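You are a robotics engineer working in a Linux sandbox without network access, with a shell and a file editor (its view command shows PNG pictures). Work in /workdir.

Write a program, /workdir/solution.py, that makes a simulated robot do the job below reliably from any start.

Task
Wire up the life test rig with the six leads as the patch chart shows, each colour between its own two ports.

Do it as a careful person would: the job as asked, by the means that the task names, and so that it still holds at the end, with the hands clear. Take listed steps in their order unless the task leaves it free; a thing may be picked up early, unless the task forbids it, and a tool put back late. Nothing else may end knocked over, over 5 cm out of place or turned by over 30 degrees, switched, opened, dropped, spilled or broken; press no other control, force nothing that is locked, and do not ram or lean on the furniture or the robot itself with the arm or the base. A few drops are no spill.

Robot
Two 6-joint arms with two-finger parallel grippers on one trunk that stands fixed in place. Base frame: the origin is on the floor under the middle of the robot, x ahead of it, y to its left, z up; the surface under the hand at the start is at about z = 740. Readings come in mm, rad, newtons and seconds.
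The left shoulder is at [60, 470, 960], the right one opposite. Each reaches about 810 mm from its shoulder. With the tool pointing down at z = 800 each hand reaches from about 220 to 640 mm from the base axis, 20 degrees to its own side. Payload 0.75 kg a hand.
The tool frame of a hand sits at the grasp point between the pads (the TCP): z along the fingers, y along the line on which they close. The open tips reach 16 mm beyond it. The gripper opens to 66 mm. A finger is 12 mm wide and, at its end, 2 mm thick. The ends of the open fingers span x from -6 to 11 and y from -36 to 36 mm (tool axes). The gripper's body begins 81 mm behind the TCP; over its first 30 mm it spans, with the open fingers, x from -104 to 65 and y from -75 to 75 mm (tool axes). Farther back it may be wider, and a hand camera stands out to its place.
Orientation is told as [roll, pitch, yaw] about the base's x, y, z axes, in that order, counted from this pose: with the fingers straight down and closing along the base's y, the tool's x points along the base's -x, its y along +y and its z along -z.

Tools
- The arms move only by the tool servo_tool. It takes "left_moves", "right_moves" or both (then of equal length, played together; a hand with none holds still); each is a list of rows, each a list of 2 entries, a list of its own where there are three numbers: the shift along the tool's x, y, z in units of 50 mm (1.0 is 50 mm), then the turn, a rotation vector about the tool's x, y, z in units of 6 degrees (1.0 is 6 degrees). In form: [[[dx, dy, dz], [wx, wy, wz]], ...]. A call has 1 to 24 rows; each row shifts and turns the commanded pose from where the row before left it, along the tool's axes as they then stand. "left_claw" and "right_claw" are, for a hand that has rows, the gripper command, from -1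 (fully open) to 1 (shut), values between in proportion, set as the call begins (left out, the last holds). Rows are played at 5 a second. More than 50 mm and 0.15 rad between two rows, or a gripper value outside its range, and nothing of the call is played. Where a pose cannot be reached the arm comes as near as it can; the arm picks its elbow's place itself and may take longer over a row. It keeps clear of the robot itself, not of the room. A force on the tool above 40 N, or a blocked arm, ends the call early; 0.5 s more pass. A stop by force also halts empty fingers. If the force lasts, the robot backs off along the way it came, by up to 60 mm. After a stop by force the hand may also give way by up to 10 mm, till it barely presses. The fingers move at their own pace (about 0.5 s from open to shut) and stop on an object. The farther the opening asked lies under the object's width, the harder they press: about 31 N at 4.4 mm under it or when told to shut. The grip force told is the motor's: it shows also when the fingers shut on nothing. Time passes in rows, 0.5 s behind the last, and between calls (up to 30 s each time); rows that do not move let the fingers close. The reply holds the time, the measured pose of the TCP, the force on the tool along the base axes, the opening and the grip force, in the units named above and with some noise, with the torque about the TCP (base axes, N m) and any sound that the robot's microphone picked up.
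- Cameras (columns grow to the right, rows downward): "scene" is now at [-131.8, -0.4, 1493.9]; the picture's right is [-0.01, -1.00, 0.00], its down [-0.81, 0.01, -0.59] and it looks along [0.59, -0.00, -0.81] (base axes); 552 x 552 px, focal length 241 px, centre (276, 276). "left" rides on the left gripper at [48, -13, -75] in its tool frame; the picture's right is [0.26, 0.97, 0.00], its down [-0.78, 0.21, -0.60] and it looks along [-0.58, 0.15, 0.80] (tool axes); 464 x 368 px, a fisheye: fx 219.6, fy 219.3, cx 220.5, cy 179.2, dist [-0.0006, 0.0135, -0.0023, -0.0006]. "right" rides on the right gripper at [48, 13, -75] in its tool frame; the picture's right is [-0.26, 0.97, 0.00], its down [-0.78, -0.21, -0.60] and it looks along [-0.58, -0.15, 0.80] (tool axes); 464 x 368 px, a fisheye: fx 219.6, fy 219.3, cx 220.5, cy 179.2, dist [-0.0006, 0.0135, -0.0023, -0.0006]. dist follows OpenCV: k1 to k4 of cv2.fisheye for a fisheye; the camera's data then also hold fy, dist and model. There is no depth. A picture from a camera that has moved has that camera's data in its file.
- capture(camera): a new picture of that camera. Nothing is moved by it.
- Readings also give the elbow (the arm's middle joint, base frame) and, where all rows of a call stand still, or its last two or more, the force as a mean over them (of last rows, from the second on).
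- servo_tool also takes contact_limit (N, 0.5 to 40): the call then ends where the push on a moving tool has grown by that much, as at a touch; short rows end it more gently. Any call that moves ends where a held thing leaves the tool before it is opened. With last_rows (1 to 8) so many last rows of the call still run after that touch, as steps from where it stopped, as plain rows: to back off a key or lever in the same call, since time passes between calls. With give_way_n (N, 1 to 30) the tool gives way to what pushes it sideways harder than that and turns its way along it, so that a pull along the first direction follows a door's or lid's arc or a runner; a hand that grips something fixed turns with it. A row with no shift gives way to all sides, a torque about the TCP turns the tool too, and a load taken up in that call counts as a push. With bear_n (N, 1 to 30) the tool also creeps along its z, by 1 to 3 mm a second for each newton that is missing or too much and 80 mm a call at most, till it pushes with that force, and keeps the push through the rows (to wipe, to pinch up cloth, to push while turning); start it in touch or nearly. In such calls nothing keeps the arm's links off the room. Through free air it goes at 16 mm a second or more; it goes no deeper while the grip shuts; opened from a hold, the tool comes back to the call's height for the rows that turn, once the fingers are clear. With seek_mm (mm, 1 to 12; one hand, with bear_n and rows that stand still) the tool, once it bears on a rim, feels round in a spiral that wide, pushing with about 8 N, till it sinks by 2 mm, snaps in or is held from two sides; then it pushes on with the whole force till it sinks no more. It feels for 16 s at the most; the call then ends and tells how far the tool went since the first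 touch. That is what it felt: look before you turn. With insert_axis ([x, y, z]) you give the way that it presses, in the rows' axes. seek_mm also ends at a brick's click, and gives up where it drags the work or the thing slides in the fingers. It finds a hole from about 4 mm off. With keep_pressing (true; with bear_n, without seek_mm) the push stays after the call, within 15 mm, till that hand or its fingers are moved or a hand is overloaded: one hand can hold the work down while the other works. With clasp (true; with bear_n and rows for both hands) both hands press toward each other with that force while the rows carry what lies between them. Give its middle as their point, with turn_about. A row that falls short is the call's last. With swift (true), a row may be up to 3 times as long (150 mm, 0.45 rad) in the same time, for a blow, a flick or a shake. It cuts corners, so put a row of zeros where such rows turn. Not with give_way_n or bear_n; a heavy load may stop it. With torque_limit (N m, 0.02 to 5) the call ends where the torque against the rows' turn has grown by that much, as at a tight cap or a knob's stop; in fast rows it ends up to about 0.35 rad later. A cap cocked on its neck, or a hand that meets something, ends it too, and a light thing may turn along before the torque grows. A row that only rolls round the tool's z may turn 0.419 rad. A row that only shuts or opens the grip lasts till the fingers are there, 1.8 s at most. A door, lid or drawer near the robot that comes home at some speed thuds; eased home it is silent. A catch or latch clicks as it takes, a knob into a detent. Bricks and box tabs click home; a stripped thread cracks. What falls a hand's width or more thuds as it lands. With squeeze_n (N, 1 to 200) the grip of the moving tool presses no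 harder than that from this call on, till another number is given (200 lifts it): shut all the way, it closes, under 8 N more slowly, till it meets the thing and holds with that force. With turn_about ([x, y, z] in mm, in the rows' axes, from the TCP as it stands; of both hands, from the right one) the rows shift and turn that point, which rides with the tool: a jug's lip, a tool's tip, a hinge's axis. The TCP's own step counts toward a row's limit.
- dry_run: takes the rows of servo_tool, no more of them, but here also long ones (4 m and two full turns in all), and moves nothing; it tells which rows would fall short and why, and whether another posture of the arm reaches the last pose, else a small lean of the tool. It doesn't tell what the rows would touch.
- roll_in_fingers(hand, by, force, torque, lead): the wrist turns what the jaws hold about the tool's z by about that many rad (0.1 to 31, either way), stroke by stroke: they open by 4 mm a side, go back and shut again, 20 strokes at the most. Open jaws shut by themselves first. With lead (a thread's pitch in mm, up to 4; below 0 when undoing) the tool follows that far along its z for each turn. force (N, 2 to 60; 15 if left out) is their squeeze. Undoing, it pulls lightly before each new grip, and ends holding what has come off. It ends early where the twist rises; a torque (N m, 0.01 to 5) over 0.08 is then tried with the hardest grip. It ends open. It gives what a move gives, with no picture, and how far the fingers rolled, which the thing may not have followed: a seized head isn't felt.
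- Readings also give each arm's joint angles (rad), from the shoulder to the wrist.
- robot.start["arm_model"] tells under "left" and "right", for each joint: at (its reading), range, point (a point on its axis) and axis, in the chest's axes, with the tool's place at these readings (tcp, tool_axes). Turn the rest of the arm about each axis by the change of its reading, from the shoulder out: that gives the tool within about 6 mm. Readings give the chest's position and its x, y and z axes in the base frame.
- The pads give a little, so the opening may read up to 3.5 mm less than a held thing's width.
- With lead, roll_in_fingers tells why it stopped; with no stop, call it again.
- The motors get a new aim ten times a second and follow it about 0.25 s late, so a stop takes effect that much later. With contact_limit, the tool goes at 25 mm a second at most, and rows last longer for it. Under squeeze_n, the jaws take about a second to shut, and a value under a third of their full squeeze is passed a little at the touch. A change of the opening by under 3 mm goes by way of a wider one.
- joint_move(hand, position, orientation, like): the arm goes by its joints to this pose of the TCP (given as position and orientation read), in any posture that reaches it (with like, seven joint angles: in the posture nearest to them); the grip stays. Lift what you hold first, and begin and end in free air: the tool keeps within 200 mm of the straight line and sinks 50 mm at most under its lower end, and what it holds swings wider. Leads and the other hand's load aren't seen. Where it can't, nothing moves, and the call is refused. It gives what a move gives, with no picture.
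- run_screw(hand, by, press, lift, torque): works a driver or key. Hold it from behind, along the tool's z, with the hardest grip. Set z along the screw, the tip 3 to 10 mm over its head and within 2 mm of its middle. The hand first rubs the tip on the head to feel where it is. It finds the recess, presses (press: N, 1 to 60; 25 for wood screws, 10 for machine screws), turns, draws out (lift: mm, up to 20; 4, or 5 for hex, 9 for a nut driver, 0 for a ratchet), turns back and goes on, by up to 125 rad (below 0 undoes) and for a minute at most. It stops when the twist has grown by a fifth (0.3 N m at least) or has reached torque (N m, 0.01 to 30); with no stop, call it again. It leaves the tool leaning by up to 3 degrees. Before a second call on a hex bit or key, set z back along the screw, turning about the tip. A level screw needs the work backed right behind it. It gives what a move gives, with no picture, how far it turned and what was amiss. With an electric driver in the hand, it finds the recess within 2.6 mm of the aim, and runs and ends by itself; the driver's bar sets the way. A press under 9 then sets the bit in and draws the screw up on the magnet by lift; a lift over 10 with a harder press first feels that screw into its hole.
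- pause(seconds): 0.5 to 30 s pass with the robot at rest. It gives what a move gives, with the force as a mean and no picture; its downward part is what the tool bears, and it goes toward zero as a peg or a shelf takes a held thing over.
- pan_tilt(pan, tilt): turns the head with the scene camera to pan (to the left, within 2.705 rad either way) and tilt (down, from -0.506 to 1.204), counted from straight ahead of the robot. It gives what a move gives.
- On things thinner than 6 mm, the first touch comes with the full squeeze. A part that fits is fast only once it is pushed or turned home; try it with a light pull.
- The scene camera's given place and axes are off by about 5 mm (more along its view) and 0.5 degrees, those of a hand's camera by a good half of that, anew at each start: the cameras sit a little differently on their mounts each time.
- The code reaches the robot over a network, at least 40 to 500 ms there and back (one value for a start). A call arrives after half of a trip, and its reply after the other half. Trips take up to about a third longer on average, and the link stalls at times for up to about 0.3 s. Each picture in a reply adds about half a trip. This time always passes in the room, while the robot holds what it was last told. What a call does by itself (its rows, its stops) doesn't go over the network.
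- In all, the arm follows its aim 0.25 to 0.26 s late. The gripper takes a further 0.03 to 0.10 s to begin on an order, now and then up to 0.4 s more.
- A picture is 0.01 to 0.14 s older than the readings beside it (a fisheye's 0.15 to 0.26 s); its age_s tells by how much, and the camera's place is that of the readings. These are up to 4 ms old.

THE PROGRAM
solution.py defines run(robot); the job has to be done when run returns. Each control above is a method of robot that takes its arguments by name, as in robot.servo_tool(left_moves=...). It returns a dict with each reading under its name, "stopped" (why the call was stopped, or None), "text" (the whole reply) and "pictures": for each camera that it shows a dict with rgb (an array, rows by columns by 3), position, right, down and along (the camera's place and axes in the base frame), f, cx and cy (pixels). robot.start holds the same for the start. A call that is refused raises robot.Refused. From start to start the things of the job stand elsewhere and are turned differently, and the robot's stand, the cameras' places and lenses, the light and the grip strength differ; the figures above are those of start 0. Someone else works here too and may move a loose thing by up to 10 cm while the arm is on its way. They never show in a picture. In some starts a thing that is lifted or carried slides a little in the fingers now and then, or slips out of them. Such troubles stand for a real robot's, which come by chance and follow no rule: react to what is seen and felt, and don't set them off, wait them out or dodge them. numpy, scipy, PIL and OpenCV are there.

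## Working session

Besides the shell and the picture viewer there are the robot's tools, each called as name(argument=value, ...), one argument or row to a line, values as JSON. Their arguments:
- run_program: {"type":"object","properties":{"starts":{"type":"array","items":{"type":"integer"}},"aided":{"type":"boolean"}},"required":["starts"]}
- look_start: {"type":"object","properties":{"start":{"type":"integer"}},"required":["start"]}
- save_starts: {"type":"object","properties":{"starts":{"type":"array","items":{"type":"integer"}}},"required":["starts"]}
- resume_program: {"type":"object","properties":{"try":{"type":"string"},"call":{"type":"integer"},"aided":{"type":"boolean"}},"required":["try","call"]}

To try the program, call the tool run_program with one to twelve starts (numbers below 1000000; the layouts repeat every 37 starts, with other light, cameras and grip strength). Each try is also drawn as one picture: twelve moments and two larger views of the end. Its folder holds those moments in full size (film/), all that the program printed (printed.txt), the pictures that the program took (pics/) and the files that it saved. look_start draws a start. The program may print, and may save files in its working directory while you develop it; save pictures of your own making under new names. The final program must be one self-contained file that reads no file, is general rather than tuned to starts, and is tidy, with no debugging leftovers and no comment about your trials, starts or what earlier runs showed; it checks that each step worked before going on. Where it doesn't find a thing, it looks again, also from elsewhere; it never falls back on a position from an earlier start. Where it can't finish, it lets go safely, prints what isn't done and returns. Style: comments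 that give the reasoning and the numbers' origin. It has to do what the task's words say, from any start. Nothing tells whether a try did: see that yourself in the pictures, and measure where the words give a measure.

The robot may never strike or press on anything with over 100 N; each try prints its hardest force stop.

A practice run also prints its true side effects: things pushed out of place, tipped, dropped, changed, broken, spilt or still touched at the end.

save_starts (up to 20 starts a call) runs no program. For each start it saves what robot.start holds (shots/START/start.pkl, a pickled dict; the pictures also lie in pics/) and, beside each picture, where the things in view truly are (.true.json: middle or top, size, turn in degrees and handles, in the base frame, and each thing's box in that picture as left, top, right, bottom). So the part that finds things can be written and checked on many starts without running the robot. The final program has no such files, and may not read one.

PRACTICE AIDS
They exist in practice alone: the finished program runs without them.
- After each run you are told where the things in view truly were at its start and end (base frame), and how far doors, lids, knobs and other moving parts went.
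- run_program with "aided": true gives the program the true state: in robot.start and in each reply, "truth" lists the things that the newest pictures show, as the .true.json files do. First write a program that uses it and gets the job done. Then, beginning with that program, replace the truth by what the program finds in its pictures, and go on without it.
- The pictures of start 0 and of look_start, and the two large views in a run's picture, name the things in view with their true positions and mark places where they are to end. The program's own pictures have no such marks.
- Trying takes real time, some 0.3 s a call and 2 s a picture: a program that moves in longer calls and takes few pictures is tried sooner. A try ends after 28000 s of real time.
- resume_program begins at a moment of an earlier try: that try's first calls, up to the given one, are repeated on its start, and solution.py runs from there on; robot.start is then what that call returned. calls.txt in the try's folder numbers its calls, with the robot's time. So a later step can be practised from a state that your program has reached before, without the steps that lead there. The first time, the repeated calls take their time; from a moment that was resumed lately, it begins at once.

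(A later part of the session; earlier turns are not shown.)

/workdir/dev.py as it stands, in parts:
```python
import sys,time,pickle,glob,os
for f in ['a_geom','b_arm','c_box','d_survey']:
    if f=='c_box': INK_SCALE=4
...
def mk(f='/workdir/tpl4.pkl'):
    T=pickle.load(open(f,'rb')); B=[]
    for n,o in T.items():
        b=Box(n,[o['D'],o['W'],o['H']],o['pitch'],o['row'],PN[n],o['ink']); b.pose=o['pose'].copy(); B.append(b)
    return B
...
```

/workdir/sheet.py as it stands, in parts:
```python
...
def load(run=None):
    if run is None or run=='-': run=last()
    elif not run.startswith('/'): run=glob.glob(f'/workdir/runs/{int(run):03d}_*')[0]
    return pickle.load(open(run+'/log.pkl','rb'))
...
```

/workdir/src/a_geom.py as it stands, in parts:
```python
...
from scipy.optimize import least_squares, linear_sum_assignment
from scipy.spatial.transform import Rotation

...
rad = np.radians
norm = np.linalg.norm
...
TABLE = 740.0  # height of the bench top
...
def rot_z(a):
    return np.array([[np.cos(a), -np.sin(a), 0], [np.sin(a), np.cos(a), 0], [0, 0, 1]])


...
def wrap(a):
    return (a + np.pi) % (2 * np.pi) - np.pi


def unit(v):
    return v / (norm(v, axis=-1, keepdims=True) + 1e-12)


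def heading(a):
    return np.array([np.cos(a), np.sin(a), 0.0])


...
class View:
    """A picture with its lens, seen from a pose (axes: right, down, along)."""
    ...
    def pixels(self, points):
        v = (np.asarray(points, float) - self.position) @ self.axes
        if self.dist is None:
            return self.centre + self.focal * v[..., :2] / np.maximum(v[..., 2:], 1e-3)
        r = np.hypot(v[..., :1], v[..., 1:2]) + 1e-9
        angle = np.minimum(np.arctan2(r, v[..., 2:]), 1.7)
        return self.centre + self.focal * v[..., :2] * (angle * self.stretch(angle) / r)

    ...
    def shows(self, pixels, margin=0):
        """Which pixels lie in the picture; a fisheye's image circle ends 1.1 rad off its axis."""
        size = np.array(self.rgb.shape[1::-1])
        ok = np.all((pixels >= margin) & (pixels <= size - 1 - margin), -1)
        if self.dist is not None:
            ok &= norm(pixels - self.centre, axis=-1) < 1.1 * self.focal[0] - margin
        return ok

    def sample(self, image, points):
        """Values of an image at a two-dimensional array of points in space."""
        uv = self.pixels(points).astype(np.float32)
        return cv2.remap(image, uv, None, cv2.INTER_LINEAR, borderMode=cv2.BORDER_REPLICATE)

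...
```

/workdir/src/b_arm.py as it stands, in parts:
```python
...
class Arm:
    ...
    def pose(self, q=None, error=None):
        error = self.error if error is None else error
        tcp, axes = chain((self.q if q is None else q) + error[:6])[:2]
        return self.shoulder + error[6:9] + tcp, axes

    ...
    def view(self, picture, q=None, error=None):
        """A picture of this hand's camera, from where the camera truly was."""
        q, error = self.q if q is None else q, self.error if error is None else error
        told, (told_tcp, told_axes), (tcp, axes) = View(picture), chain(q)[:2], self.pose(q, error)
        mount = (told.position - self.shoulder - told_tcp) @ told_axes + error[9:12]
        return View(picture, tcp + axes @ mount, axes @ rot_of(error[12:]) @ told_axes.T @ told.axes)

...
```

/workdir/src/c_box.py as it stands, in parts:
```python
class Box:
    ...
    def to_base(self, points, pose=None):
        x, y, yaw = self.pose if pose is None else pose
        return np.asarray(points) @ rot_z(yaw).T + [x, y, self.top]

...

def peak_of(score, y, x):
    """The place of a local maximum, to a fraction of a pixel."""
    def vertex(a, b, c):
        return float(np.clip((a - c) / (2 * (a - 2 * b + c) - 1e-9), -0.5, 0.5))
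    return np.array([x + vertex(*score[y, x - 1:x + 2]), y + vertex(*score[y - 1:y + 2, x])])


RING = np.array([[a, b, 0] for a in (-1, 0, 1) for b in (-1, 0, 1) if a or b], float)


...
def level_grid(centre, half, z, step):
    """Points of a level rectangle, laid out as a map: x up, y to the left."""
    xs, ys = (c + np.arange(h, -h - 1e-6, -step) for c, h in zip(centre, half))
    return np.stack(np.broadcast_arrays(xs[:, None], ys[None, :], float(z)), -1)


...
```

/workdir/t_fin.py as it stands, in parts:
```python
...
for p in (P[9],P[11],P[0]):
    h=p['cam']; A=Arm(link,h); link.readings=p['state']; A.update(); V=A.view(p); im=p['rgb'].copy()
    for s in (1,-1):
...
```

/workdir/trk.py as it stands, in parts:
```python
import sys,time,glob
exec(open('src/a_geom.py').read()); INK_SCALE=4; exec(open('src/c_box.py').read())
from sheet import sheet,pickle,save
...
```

View /workdir/v/a.png

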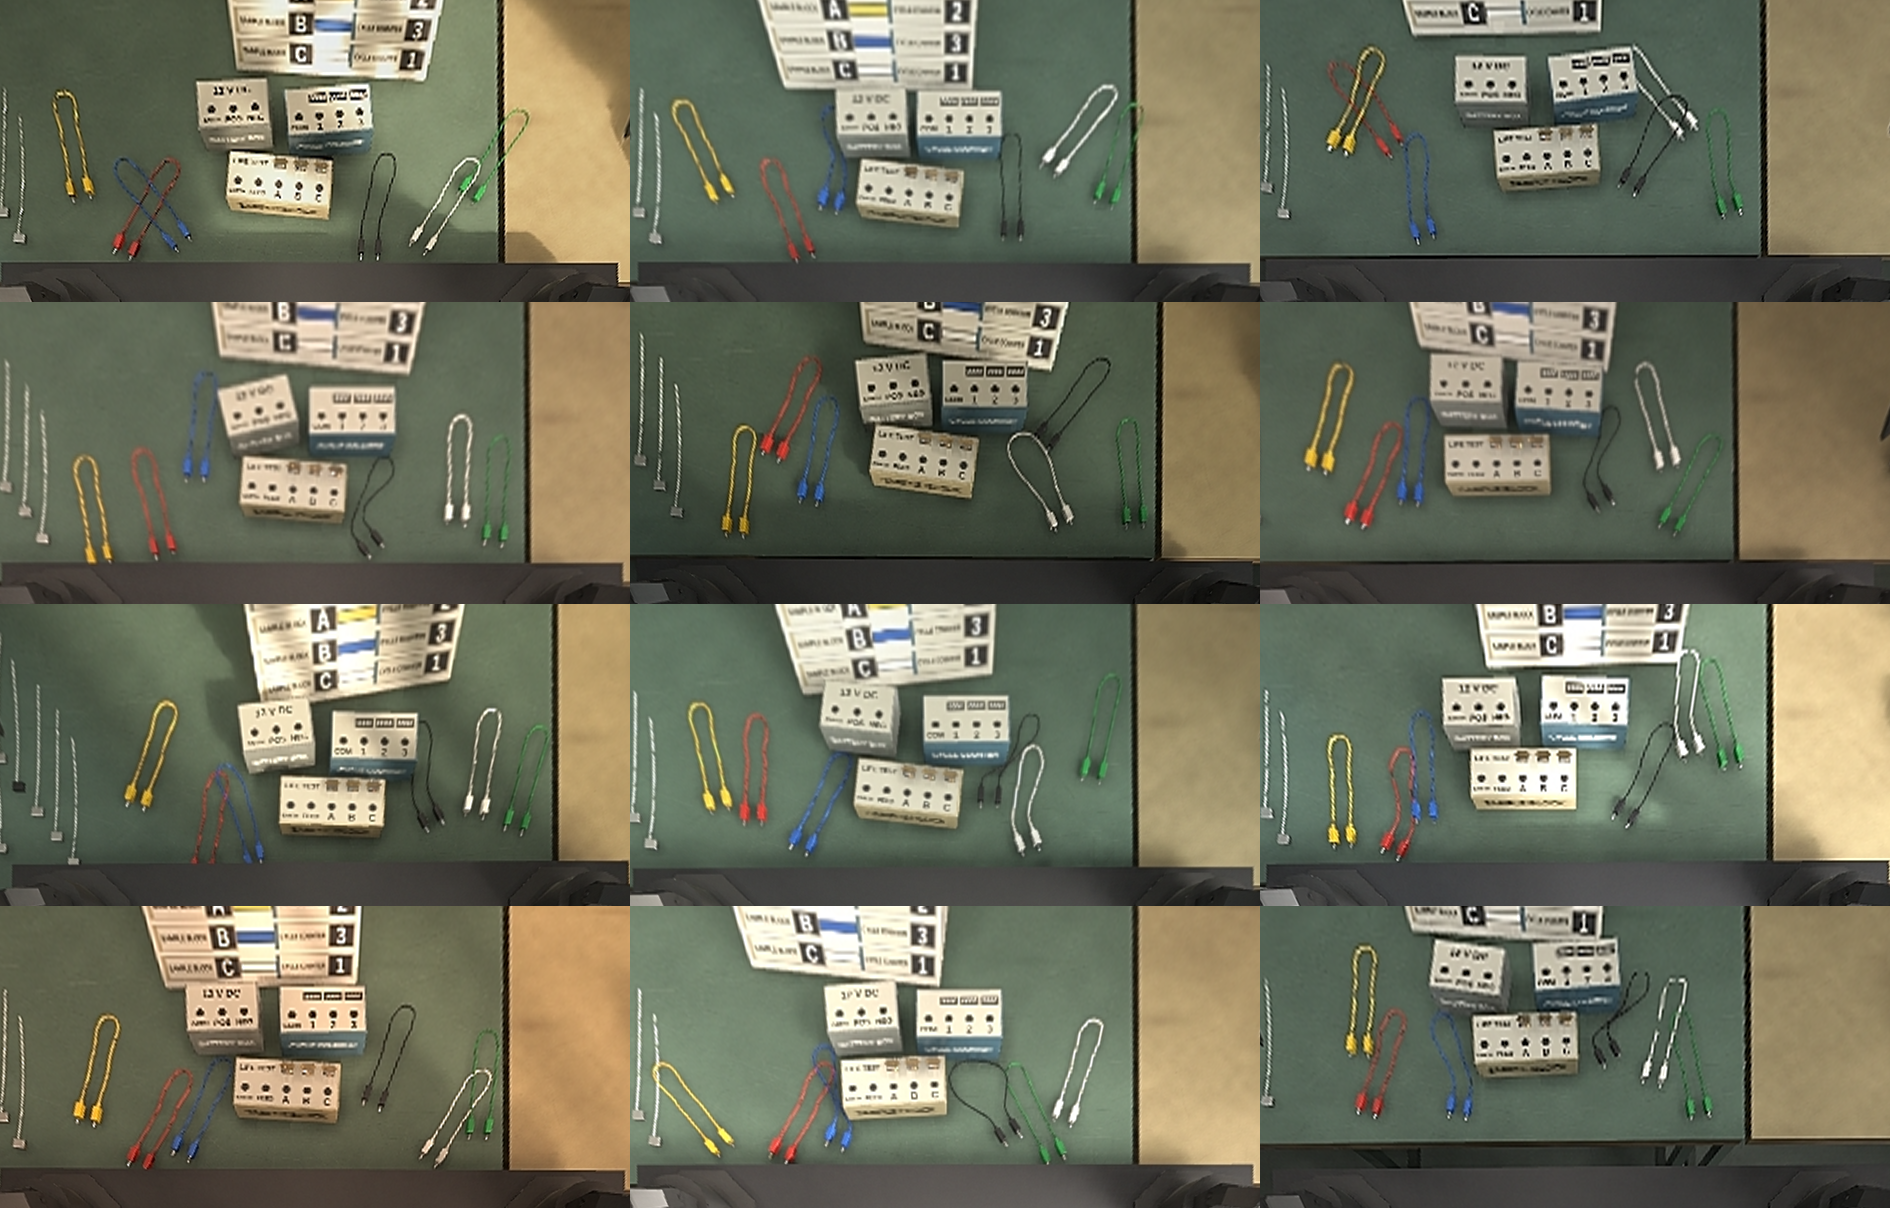

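```bash
cd /workdir && sed -i "s/h=p\['cam'\]; A=Arm(link,h)/h=p['cam']; link.readings=st; A=Arm(link,h)/" t_fin.py && python3 t_fin.py
```

```text
(no output)
```

View /workdir/v/a.png

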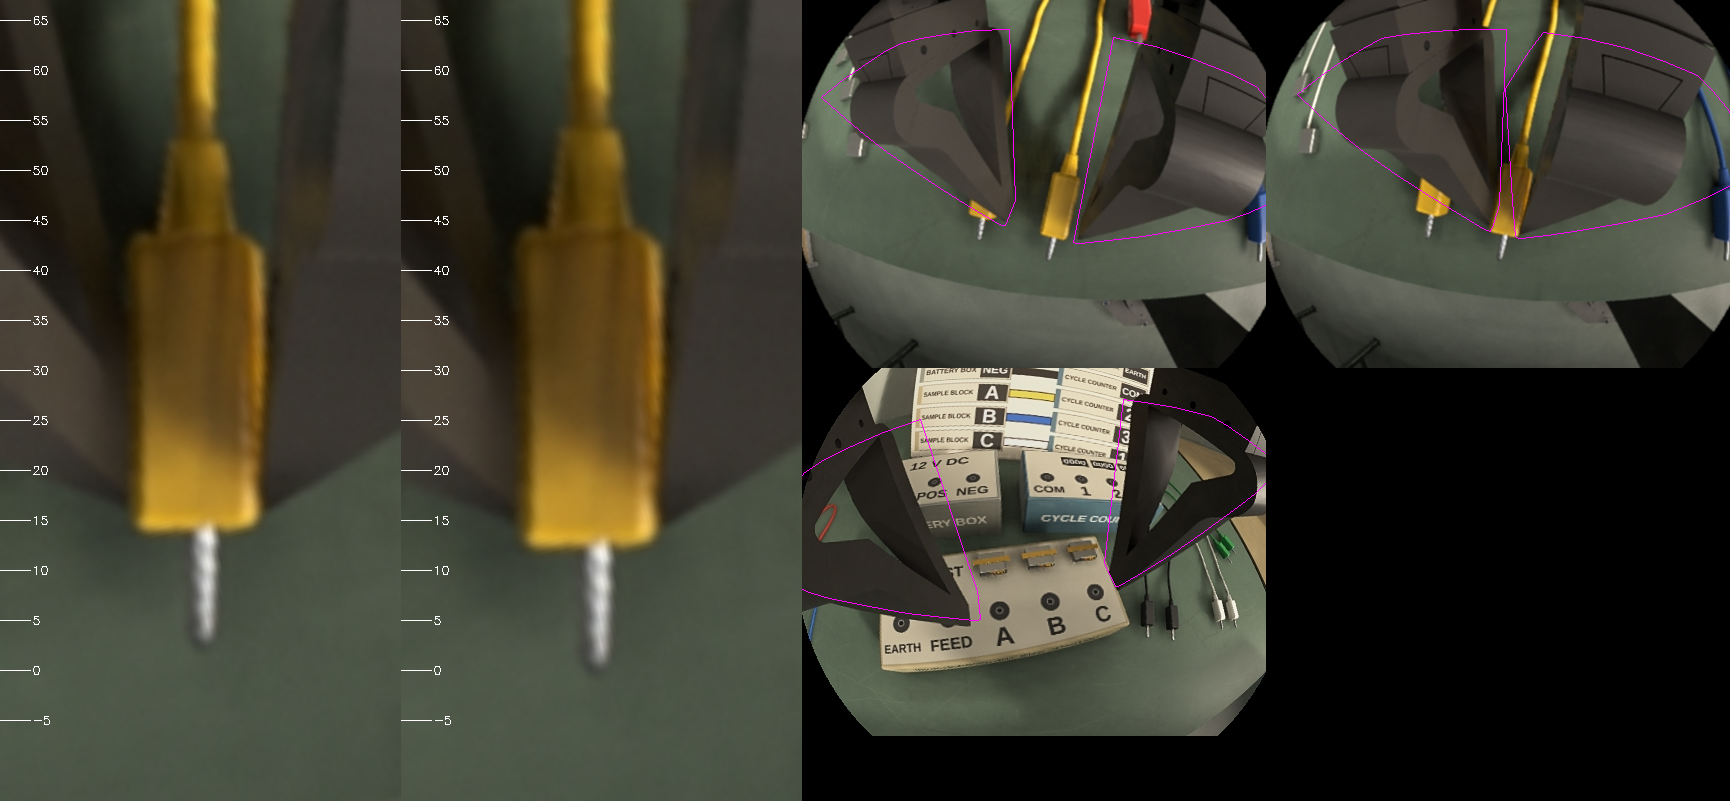

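```bash
cd /workdir && python3 - <<'E'
s=open('src/a_geom.py').read()
s=s.replace("from scipy.spatial.transform","from scipy.spatial import ConvexHull\nfrom scipy.spatial.transform")
s+='''

class Solid:
    """A convex thing, given by its corners."""

    def __init__(self, corners):
        self.planes = np.unique(ConvexHull(corners).equations.round(6), axis=0)

    def heights(self, points):
        return np.asarray(points) @ self.planes[:, :3].T + self.planes[:, 3]

    def gap(self, points):
        """How far points lie outside, at least."""
        return self.heights(points).max(-1)

    def hides(self, eye, points):
        start, end = self.heights(eye), self.heights(points)
        crossing = start / np.where(np.abs(start - end) < 1e-9, 1e-9, start - end)
        enters = np.where(start > 0, np.where(end > 0, 2, crossing), 0).max(-1)
        leaves = np.where((start <= 0) & (end > 0), crossing, 1).min(-1)
        return enters < leaves


def corners(xs, ys, zs):
    return np.array(list(itertools.product(xs, ys, zs)), float)
'''
open('src/a_geom.py','w').write(s)
E
cat > src/e_plug.py <<'E'
# ---------------------------------------------------------------------------
# Plugs lying about. Measured in close pictures: a pin of 14 x 4 mm, a body of
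# 30 x 13 x 13 mm and a tail of 10 mm, on a cable 4 mm thick.
# ---------------------------------------------------------------------------
PIN, BODY, THICK = 14.0, 30.0, 13.0
# log(red / green) and log(blue / green) of each plastic against the mat. Shade leaves them alone.
HUES = {"red": (1.1, 0.0), "yellow": (0.3, -0.95), "blue": (-0.45, 0.75), "green": (-0.65, -0.3)}


class Plug:
    """A plug lying flat: the middle of its body and the direction of its pin."""

    def __init__(self, colour, place, angle, score):
        self.colour, self.place, self.angle, self.score = colour, np.array(place, float), angle, score

    @property
    def tip(self):
        return self.place + (BODY / 2 + PIN) * heading(self.angle)


def colour_evidence(rgb, seen, step):
    """For each lead's colour, a map of how much a level view looks like it (0 to 1)."""
    light = np.log(rgb + 6)
    hue = light[..., [0, 2]] - light[..., 1:2]
    hue -= np.median(hue[seen], axis=0)
    maps = {}
    for colour, direction in HUES.items():
        size, (u, v) = norm(direction), unit(np.array(direction))
        maps[colour] = np.clip((hue @ [u, v] - 1.2 * np.abs(hue @ [-v, u]) - 0.04) / size, 0, 1)
    # White and black have no hue: they are lighter and darker than what lies round them.
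    plain = np.clip(1.3 - 3 * np.max(list(maps.values()), axis=0), 0, 1)
    grey = light.mean(2)
    grey = np.where(seen, grey, np.median(grey[seen]))
    around = cv2.medianBlur((grey * 45).astype(np.uint8), 2 * int(22 / step) + 1) / 45
    maps["white"] = np.clip((grey - around - 0.05) / 0.75, 0, 1) * plain
    maps["black"] = np.clip((around - grey - 0.05) / 0.6, 0, 1) * plain
    return {colour: (m * seen).astype(np.float32) for colour, m in maps.items()}


def plug_pattern(angle, step, blur, colour):
    """A plug from above, as a map centred on its body, and the part of the map that counts."""
    own = level_grid((0, 0), [step * (48 // step)] * 2, 0, step / 2) @ rot_z(angle)
    s, t = own[..., 0], np.abs(own[..., 1])
    behind = -s - BODY / 2
    shape = (np.abs(s) < BODY / 2) & (t < THICK / 2 + 0.5) | (behind > 0) & (t < np.maximum(4 - 0.15 * behind, 2))
    # The bright pin shows only among the white things.
    shape = shape + 0.5 * (colour == "white") * ((s > BODY / 2) & (s < BODY / 2 + PIN) & (t < 2))
    shape = cv2.GaussianBlur(shape.astype(np.float32), (0, 0), 2 * blur / step)[::2, ::2]
    return shape, ((s > -40) & (s < 34) & (t < 13 + blur))[::2, ::2].astype(np.float32)


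def find_plugs(view, colour, centre, half, cover, level=TABLE):
    """The plugs of a colour that lie on a level, the likeliest first. `cover` hides parts of it."""
    z = level + THICK / 2
    pixel = norm(np.r_[centre[:2], z] - view.position) / view.focal[0]
    step = float(np.clip(0.6 * pixel, 0.8, 2.2))
    grid = level_grid(centre[:2], np.add(half, 40), z, step)
    seen = view.shows(view.pixels(grid), 2)
    for solid in cover:
        seen &= ~solid.hides(view.position, grid)
    if seen.sum() < 2000:
        return []
    evidence = colour_evidence(view.sample(view.rgb, grid).astype(np.float32), seen, step)[colour]
    seen = seen.astype(np.float32)
    angles = np.arange(0, 2 * np.pi, rad(10))
    scores = []
    for angle in angles:
        shape, mask = plug_pattern(angle, step, 0.5 + 0.55 * pixel, colour)

        def total(image, kernel):
            return cv2.filter2D(image, -1, kernel * mask, borderType=cv2.BORDER_CONSTANT)
        # Correlation over the seen part only; a faint or half-hidden match counts less.
        count, sum_e, sum_s = total(seen, 1) + 1, total(evidence, 1), total(seen, shape)
        together = total(evidence, shape) - sum_e * sum_s / count
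        spread_e = np.maximum(total(evidence ** 2, 1) - sum_e ** 2 / count, 0) + 0.002 * count
        spread_s = np.maximum(total(seen, shape ** 2) - sum_s ** 2 / count, 1)
        strength, shown = together / spread_s, np.minimum(sum_s / (shape * mask).sum(), count / mask.sum() + 0.2)
        scores.append(together / np.sqrt(spread_e * spread_s) * np.clip(strength / 0.45, 0, 1) ** 0.5 * np.clip(shown + 0.1, 0, 1))
    scores = np.array(scores)
    best, found = scores.max(0), []
    tops = (best == cv2.dilate(best, np.ones([2 * int(9 / step) + 1] * 2))) & (best > 0.45)
    for y, x in np.argwhere(tops[1:-1, 1:-1]) + 1:
        k = scores[:, y, x].argmax()
        around = scores[np.arange(k - 1, k + 2) % len(angles), y - 1:y + 2, x - 1:x + 2].max(axis=(1, 2))
        angle = angles[k] + rad(10) * (peak_of(np.tile(around, (3, 1)), 1, 1)[0] - 1)
        place = grid[0, 0] - step * np.r_[peak_of(best, y, x)[::-1], 0]
        found.append(Plug(colour, place, wrap(angle), float(best[y, x])))
    found.sort(key=lambda plug: -plug.score)
    # A weaker match that overlaps a plug is that plug's tail or pin.
    return [p for i, p in enumerate(found) if not any(
        abs((p.place - o.place) @ heading(o.angle)) < 32 and abs((p.place - o.place) @ heading(o.angle + np.pi / 2)) < 10
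        for o in found[:i])]
E
sed -i "s/'d_survey'\]/'d_survey','e_plug']/" dev.py
cat > t_plug.py <<'E'
from dev import *
from sheet import sheet,ortho
B=mk(); ims=[]; PO=pickle.load(open('boxes.pkl','rb'))
for s in list(range(1,13)):
    p=pickle.load(open(f'runs/017_start{s}/log.pkl','rb'))[1][0]; V=View(p); t=time.time()
    for b,q in zip(B,PO[s]): b.pose=q
    cover=[Solid(b.to_base(corners(*[(-d/2-5,d/2+5) for d in b.size[:2]],(-b.size[2],3)))) for b in B]+[Solid(corners((-300,178),(-800,800),(700,838)))]
    x=max(b.pose[0] for b in B)+45; y=(B[1].pose[1]+B[2].pose[1])/2
    cover.append(Solid(corners((x,x+150),(y-260,y+260),(740,1100))))
    line=''
    for c in ['red','yellow','blue','green','white','black']:
        f=find_plugs(V,c,(430,30),(230,560),cover); T=[t for t in p['truth'] if t['name']==c+' plug']; line+=' '+c[:3]+':'
        for q in f[:4]:
            if T:
                t=min(T,key=lambda t:norm(q.place-t['centre'])); d=norm(q.place-t['centre']); a=np.degrees(wrap(q.angle-rad(t['yaw']-90)))
            else: d=99
            line+=' %.0f'%(100*q.score)+('(%d,%d)'%(d,a) if d<22 else '[%d,%d,%d]'%(*q.place[:2],np.degrees(q.angle)))
    print(s,line)
E
time python3 t_plug.py
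```

```text
1  red: 86(8,3) 81(9,0) 74[325,403,-29] 66[380,326,147] yel: 76(8,2) 74(10,15) 50[689,-410,-1] 46[544,-411,-176] blu: 92(12,0) 91(11,0) 58[366,407,-138] 50[438,405,43] gre: 95(10,0) 93(9,0) 56[506,-406,-28] 50[435,-406,-33] whi: 89[277,-223,147] 89[258,-256,147] 78[674,-248,-15] 74[631,-229,-95] bla: 70[237,-412,177] 70[670,-230,-6] 60[619,-410,0] 60[510,83,-166]
2  red: 95(1,0) 94(2,1) 76[433,403,-2] 71[401,356,17] yel: 87(1,6) 83(1,6) 45[327,-419,-179] 45[681,-416,0] blu: 86(1,2) 86(2,8) gre: 93(4,-2) 90(4,-2) 48[561,-406,-39] whi: 96[431,-258,141] 94[455,-230,142] 77[546,-350,-40] 71[607,-357,-63] bla: 87(3,-1) 82[435,-239,141] 80(4,-1) 73[539,-416,0]
3  red: 94[503,396,-152] 92(7,-1) 68[574,436,30] 64[647,542,9] yel: 72(5,-3) 66(4,25) blu: 90(8,4) 90(8,3) gre: 89(10,-5) 83(11,-7) 47[548,-328,22] whi: 86(12,4) 82[535,-257,-140] 72[594,-157,40] 71[608,-194,36] bla: 79(8,1) 75(8,0) 69[687,-416,0] 66[236,-419,-176]
4  red: 92(10,0) 92(10,2) 62[460,398,-7] 61[410,398,20] yel: 84(10,10) 82(15,-164) 51[268,-471,-179] 47[338,-471,179] blu: 90(9,5) 89(11,4) gre: 90(7,0) 90(6,-2) 47[493,-399,-32] whi: 95[333,-296,178] 94[332,-334,178] 75[274,605,-110] 74[438,600,-176] bla: 88[339,-315,-5] 85(7,-4) 78(8,-6) 73[687,-468,0]
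5  red: 79(14,4) 76(13,4) 68[629,285,-28] 65[564,358,-26] yel: 76(12,-2) 74(13,12) 64[687,-476,0] 59[649,-476,0] blu: 87(12,4) 86(11,6) 49[502,252,163] 49[546,288,-7] gre: 90(9,-3) 88(8,-6) whi: 88[329,-272,-155] 87[316,-238,-153] 68[333,597,-90] 65[603,598,6] bla: 72[430,180,168] 71[235,-471,-178] 66[227,-393,-90] 65(11,0)
6  red: 80(14,2) 78(15,4) 70[476,397,-25] 65[484,443,-13] yel: 79(17,14) 77(16,13) blu: 89(15,5) 89(15,2) gre: 95(16,-1) 93(16,0) 47[430,-251,-22] whi: 92[458,-222,-164] 91[449,-185,-164] 75[489,538,159] 72[610,504,-18] bla: 91(18,-2) 88(19,-2) 84[454,-203,-176] 82[686,-353,1]
7  red: 86[232,266,168] 82[409,234,-19] 69[324,209,173] 68[234,227,167] yel: 79(11,17) 75(12,16) 65[688,-532,0] 57[391,-533,0] blu: 93(12,0) 76(20,1) gre: 92(18,-3) 91(18,0) whi: 93[358,-340,170] 90[352,-377,170] 71[229,537,-91] 71[282,574,-89] bla: 79[359,-360,-20] 76(9,-7) 70[235,-532,-177] 70(8,-8)
8  red: 86(7,2) 86(6,2) 66[507,398,-7] 64[543,433,-19] yel: 82(7,5) 79(7,5) 46[442,541,-167] blu: 85(3,3) 85(4,4) 48[388,235,-30] 47[334,263,155] gre: 93(2,-1) 91(2,0) whi: 93[267,-166,-160] 92[281,-201,-159] 68[477,-183,-30] 65[343,-151,171] bla: 84(4,0) 82(4,-2) 81[234,-421,-178] 77[685,-418,0]
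9  red: 85(8,4) 82(6,4) 71[391,399,11] 64[466,398,-20] yel: 79(9,11) 76(7,2) 68[686,-432,0] 58[519,-433,-179] blu: 90(8,2) 87(11,0) gre: 86(18,-5) 83(16,-7) whi: 93[480,-237,-160] 92[490,-274,-160] 66[686,-231,-6] 65[678,-202,-178] bla: 76(11,-1) 72[480,-257,-145] 71[234,-430,-177] 70(14,-1)
10  red: 84(7,1) 83(8,-2) 67[288,337,-31] 62[369,295,149] yel: 73(7,0) 71(7,0) 69[684,-423,1] 64[629,-423,-179] blu: 88(5,4) 87(5,4) 47[324,238,-26] gre: 94(1,0) 90(2,-6) whi: 92[245,-280,147] 88[266,-249,146] 61[375,478,162] 60[423,504,168] bla: 76[324,152,86] 73(3,0) 73(5,0) 69[235,-423,178]
11  red: 84(7,4) 82(8,3) 72[379,274,-26] 70[420,300,-25] yel: 88(8,1) 86(10,0) 48[387,619,42] blu: 89(8,6) 86(10,2) gre: 89(12,-4) 88(10,-2) whi: 94[350,-249,161] 94[337,-285,161] 64[671,425,-150] 63[667,385,-89] bla: 87(9,-2) 86(10,-3) 76[234,-422,-178] 73[684,-421,0]
12  red: 86(9,7) 85(9,2) 61[545,381,-9] 59[494,394,-16] yel: 81(10,2) 75(9,2) 48[552,-382,-178] 46[664,-382,-179] blu: 89(8,7) 87(7,3) gre: 86(9,-6) 84(10,-8) 53[550,-215,-9] 47[485,-224,14] whi: 91[427,-194,167] 90[437,-158,163] 82[256,-207,-19] 75[565,-189,169] bla: 85(5,-5) 82(6,-4) 75[234,-290,140] 75[233,-212,147]
real	4m5.598s
user	4m1.478s
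sys	0m0.531s
```

```bash
cd /workdir && python3 - <<'E'
s=open('src/e_plug.py').read()
a=s.index("def plug_pattern")
s=s[:a]+'''def plug_pattern(angle, step, blur, colour):
    """Maps centred on a plug's body: its shape, the part that counts, and the room before its pin."""
    own = level_grid((0, 0), [step * (44 // step)] * 2, 0, step / 2) @ rot_z(angle)
    s, t = own[..., 0], np.abs(own[..., 1])
    behind = -s - BODY / 2
    shape = (np.abs(s) < BODY / 2) & (t < THICK / 2 + 0.5) | (behind > 0) & (t < np.maximum(4 - 0.15 * behind, 2))
    # The bright pin shows only among the white things.
    shape = shape + 0.5 * (colour == "white") * ((s > BODY / 2) & (s < BODY / 2 + PIN) & (t < 2))
    shape = cv2.GaussianBlur(shape.astype(np.float32), (0, 0), 2 * blur / step)
    maps = shape, (s > -40) & (s < 34) & (t < 13 + blur), (s > 28) & (s < 42) & (t < 5)
    return [m[::2, ::2].ravel().astype(np.float32) for m in maps]


def find_plugs(view, colour, centre, half, cover, level=TABLE):
    """The plugs of a colour that lie on a level, the likeliest first. `cover` hides parts of it."""
    z = level + THICK / 2
    pixel = norm(np.r_[centre[:2], z] - view.position) / view.focal[0]
    step = float(np.clip(0.7 * pixel, 1.0, 2.2))
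    grid = level_grid(centre[:2], np.add(half, 44), z, step)
    seen = view.shows(view.pixels(grid), 2)
    for solid in cover:
        seen &= ~solid.hides(view.position, grid)
    if seen.sum() < 1500:
        return []
    evidence = colour_evidence(view.sample(view.rgb, grid).astype(np.float32), seen, step, pixel)[colour]
    angles = np.arange(0, 2 * np.pi, rad(10))
    shape, mask, room = np.stack([plug_pattern(a, step, 0.5 + 0.55 * pixel, colour) for a in angles], -1)
    edge = int(44 // step)
    windows = [np.lib.stride_tricks.sliding_window_view(m, [2 * edge + 1] * 2) for m in (evidence, seen.astype(np.float32))]
    places = np.argwhere(cv2.GaussianBlur(evidence, (0, 0), 4 / step)[edge:-edge, edge:-edge] > 0.2)
    scores = np.zeros((len(angles), *evidence.shape), np.float32)
    for part in np.array_split(places, len(places) // 500 + 1):
        e, v = (w[part[:, 0], part[:, 1]].reshape(len(part), len(mask)) for w in windows)
        # Correlation over the seen part only. A match counts less if it is faint, if it is half
        # hidden, or if it goes on beyond the pin, as a cable or a crack does.
        count, sum_e, sum_s = v @ mask + 1, e @ mask, v @ (shape * mask)
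        together = e @ (shape * mask) - sum_e * sum_s / count
        spread_e = np.maximum(e ** 2 @ mask - sum_e ** 2 / count, 0) + 0.002 * count
        spread_s = np.maximum(v @ (shape ** 2 * mask) - sum_s ** 2 / count, 1)
        strength = np.maximum(together / spread_s, 1e-3)
        shown = np.minimum(sum_s / (shape * mask).sum(0), count / mask.sum(0) + 0.2)
        goes_on = e @ room / (v @ room + 1) / strength
        scores[:, part[:, 0] + edge, part[:, 1] + edge] = (
            together / np.sqrt(spread_e * spread_s) * np.minimum(strength / 0.45, 1) ** 0.5
            * np.minimum(shown + 0.1, 1) * np.clip(1.05 - 0.6 * goes_on, 0.7, 1)).T
    best, found = scores.max(0), []
    for y, x in np.argwhere((best == cv2.dilate(best, np.ones([2 * int(9 / step) + 1] * 2))) & (best > 0.45)):
        k = scores[:, y, x].argmax()
        around = scores[np.arange(k - 1, k + 2) % len(angles), y - 1:y + 2, x - 1:x + 2].max(axis=(1, 2))
        angle = angles[k] + rad(10) * vertex(*around)
        place = grid[0, 0] - step * np.r_[peak_of(best, y, x)[::-1], 0]
        found.append(Plug(colour, place, wrap(angle), float(best[y, x])))
    found.sort(key=lambda plug: -plug.score)
    # A weaker match that overlaps a plug is that plug's tail or pin.
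    return [p for i, p in enumerate(found) if not any(
        np.all(np.abs((p.place - o.place) @ rot_z(o.angle))[:2] < [32, 10]) for o in found[:i])]
'''
s=s.replace("def colour_evidence(rgb, seen, step):","def colour_evidence(rgb, seen, step, pixel):")
s=s.replace('''    maps["black"] = np.clip((around - grey - 0.05) / 0.6, 0, 1) * plain
''','''    # The cameras' sharpening draws a dark line, two pixels wide, round light things.
    halo = cv2.dilate(cv2.GaussianBlur((grey - around).astype(np.float32), (0, 0), 2.5 / step), np.ones([2 * int(2.5 * pixel / step) + 1] * 2))
    maps["black"] = np.clip((around - grey - 0.05) / 0.6, 0, 1) * plain * np.clip(2.2 - 3 * halo, 0, 1)
''')
open('src/e_plug.py','w').write(s)
s=open('src/c_box.py').read()
s=s.replace('''def peak_of(score, y, x):
    """The place of a local maximum, to a fraction of a pixel."""
    def vertex(a, b, c):
        return float(np.clip((a - c) / (2 * (a - 2 * b + c) - 1e-9), -0.5, 0.5))
''','''def vertex(a, b, c):
    return float(np.clip((a - c) / (2 * (a - 2 * b + c) - 1e-9), -0.5, 0.5))


def peak_of(score, y, x):
    """The place of a local maximum, to a fraction of a pixel."""
''')
open('src/c_box.py','w').write(s)
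E
time python3 t_plug.py | sed -E 's/ [45][0-9]\[[^]]*\]//g'
```

```text
1  red: 86(8,3) 81(9,0) 73[325,403,-29] 60[415,356,138] yel: 77(8,1) 74(10,15) blu: 94(13,0) 91(11,0) gre: 94(10,0) 93(9,0) whi: 89[277,-223,147] 89[258,-257,148] 74[631,-228,-96] bla: 72[661,-228,179] 69[238,-412,177] 56(9,0) 55(11,-1)
2  red: 94(1,1) 93(1,1) 75[433,403,-2] 64[407,356,9] yel: 87(1,6) 83(1,7) blu: 86(2,1) 85(2,10) gre: 93(4,-2) 90(3,-2) whi: 95[431,-258,141] 94[455,-230,142] 71[606,-356,-62] 69[617,358,-157] bla: 86(3,0) 80(4,-1) 74[233,-418,-178] 62[347,255,169]
3  red: 94[502,396,-151] 92(7,-1) 68[574,435,30] 63[647,541,9] yel: 72(6,-4) 66(5,25) blu: 90(8,4) 90(7,4) gre: 89(10,-5) 84(11,-7) whi: 86(11,4) 82[535,-257,-140] 71[592,-159,40] 71[608,-196,36] bla: 79(8,1) 75(8,0) 65[584,-226,59] 65[373,137,93]
4  red: 92(9,2) 92(10,1) 62[461,398,-8] yel: 83(9,11) 82(15,-162) blu: 91(9,5) 90(11,5) gre: 91(6,-3) 90(7,-1) whi: 94[333,-296,178] 93[331,-334,179] 66[544,-318,-40] 62[527,-342,1] bla: 86(7,-5) 71(9,-3) 70[233,-470,-175] 62[499,28,170]
5  red: 80(14,4) 76(13,4) 70[628,286,-28] 63[661,316,-33] yel: 75(12,-1) 74(12,13) blu: 87(11,4) 86(12,5) gre: 90(10,-3) 88(9,-6) whi: 88[317,-237,-152] 88[329,-272,-155] 62[333,591,-90] 61[479,-214,28] bla: 73[430,180,168] 70(12,0) 70(9,1) 68[235,-471,-178]
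6  red: 80(14,2) 78(14,3) 70[475,396,-30] 62[489,443,-9] yel: 80(17,14) 77(16,14) blu: 90(15,2) 89(15,5) gre: 94(16,-1) 93(15,0) whi: 91[450,-185,-164] 91[457,-222,-164] 75[490,537,159] 71[615,502,-20] bla: 91(19,-1) 88(19,-2) 76[366,366,179] 72[233,-357,-178]
7  red: 86[233,266,168] 81[409,234,-19] 68[342,207,-6] 68[236,226,167] yel: 79(11,17) 75(12,16) blu: 93(12,0) 76(20,1) gre: 92(18,-3) 90(18,0) whi: 92[358,-340,170] 89[350,-376,170] 71[229,537,-91] 69[287,576,-178] bla: 77(9,-7) 71[234,-531,179] 69(10,-9) 67[398,-213,6]
8  red: 89(7,1) 87(6,1) 65[535,438,-11] 63[509,397,-9] yel: 83(7,5) 79(7,5) blu: 85(3,3) 84(3,4) gre: 93(3,0) 91(2,0) whi: 92[269,-164,-159] 91[281,-201,-159] 67[476,-182,-28] 63[336,-150,169] bla: 83(4,0) 83[234,-421,-179] 82(4,-3) 69[361,504,-161]
9  red: 84(7,3) 82(7,5) 64[467,398,-21] 60[388,398,10] yel: 79(9,9) 76(7,2) blu: 90(8,3) 88(10,0) gre: 86(17,-5) 83(16,-7) whi: 93[479,-237,-160] 92[490,-274,-160] 65[493,541,-12] bla: 76(11,0) 71(16,-2) 70[234,-431,-177]
10  red: 84(7,0) 83(8,0) 60[426,309,-38] yel: 72(7,-4) 72(7,-1) blu: 88(5,3) 86(5,4) gre: 93(1,-1) 91(2,-5) whi: 91[244,-280,147] 88[264,-248,146] 60[376,477,162] bla: 77[323,151,86] 75(4,0) 72(3,-1) 67[235,-422,179]
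11  red: 85(7,4) 82(8,2) 70[416,303,-22] 68[379,275,-22] yel: 89(8,1) 86(9,0) blu: 88(8,6) 86(10,1) gre: 89(11,-4) 88(10,-2) whi: 94[337,-285,161] 93[347,-248,162] 61[543,-322,-49] bla: 87(12,-3) 87(8,-2) 76[234,-422,-178] 68[451,-104,-96]
12  red: 86(9,3) 86(9,7) 61[545,381,-8] yel: 81(10,1) 75(9,1) blu: 89(8,6) 87(8,3) gre: 86(9,-6) 84(10,-8) whi: 90[427,-194,167] 89[437,-157,164] 81[254,-207,-18] 75[565,-189,169] bla: 86(6,-4) 82(6,-4) 76[235,-290,140] 70[227,356,-86]
real	0m29.129s
user	0m37.051s
sys	0m1.593s
```

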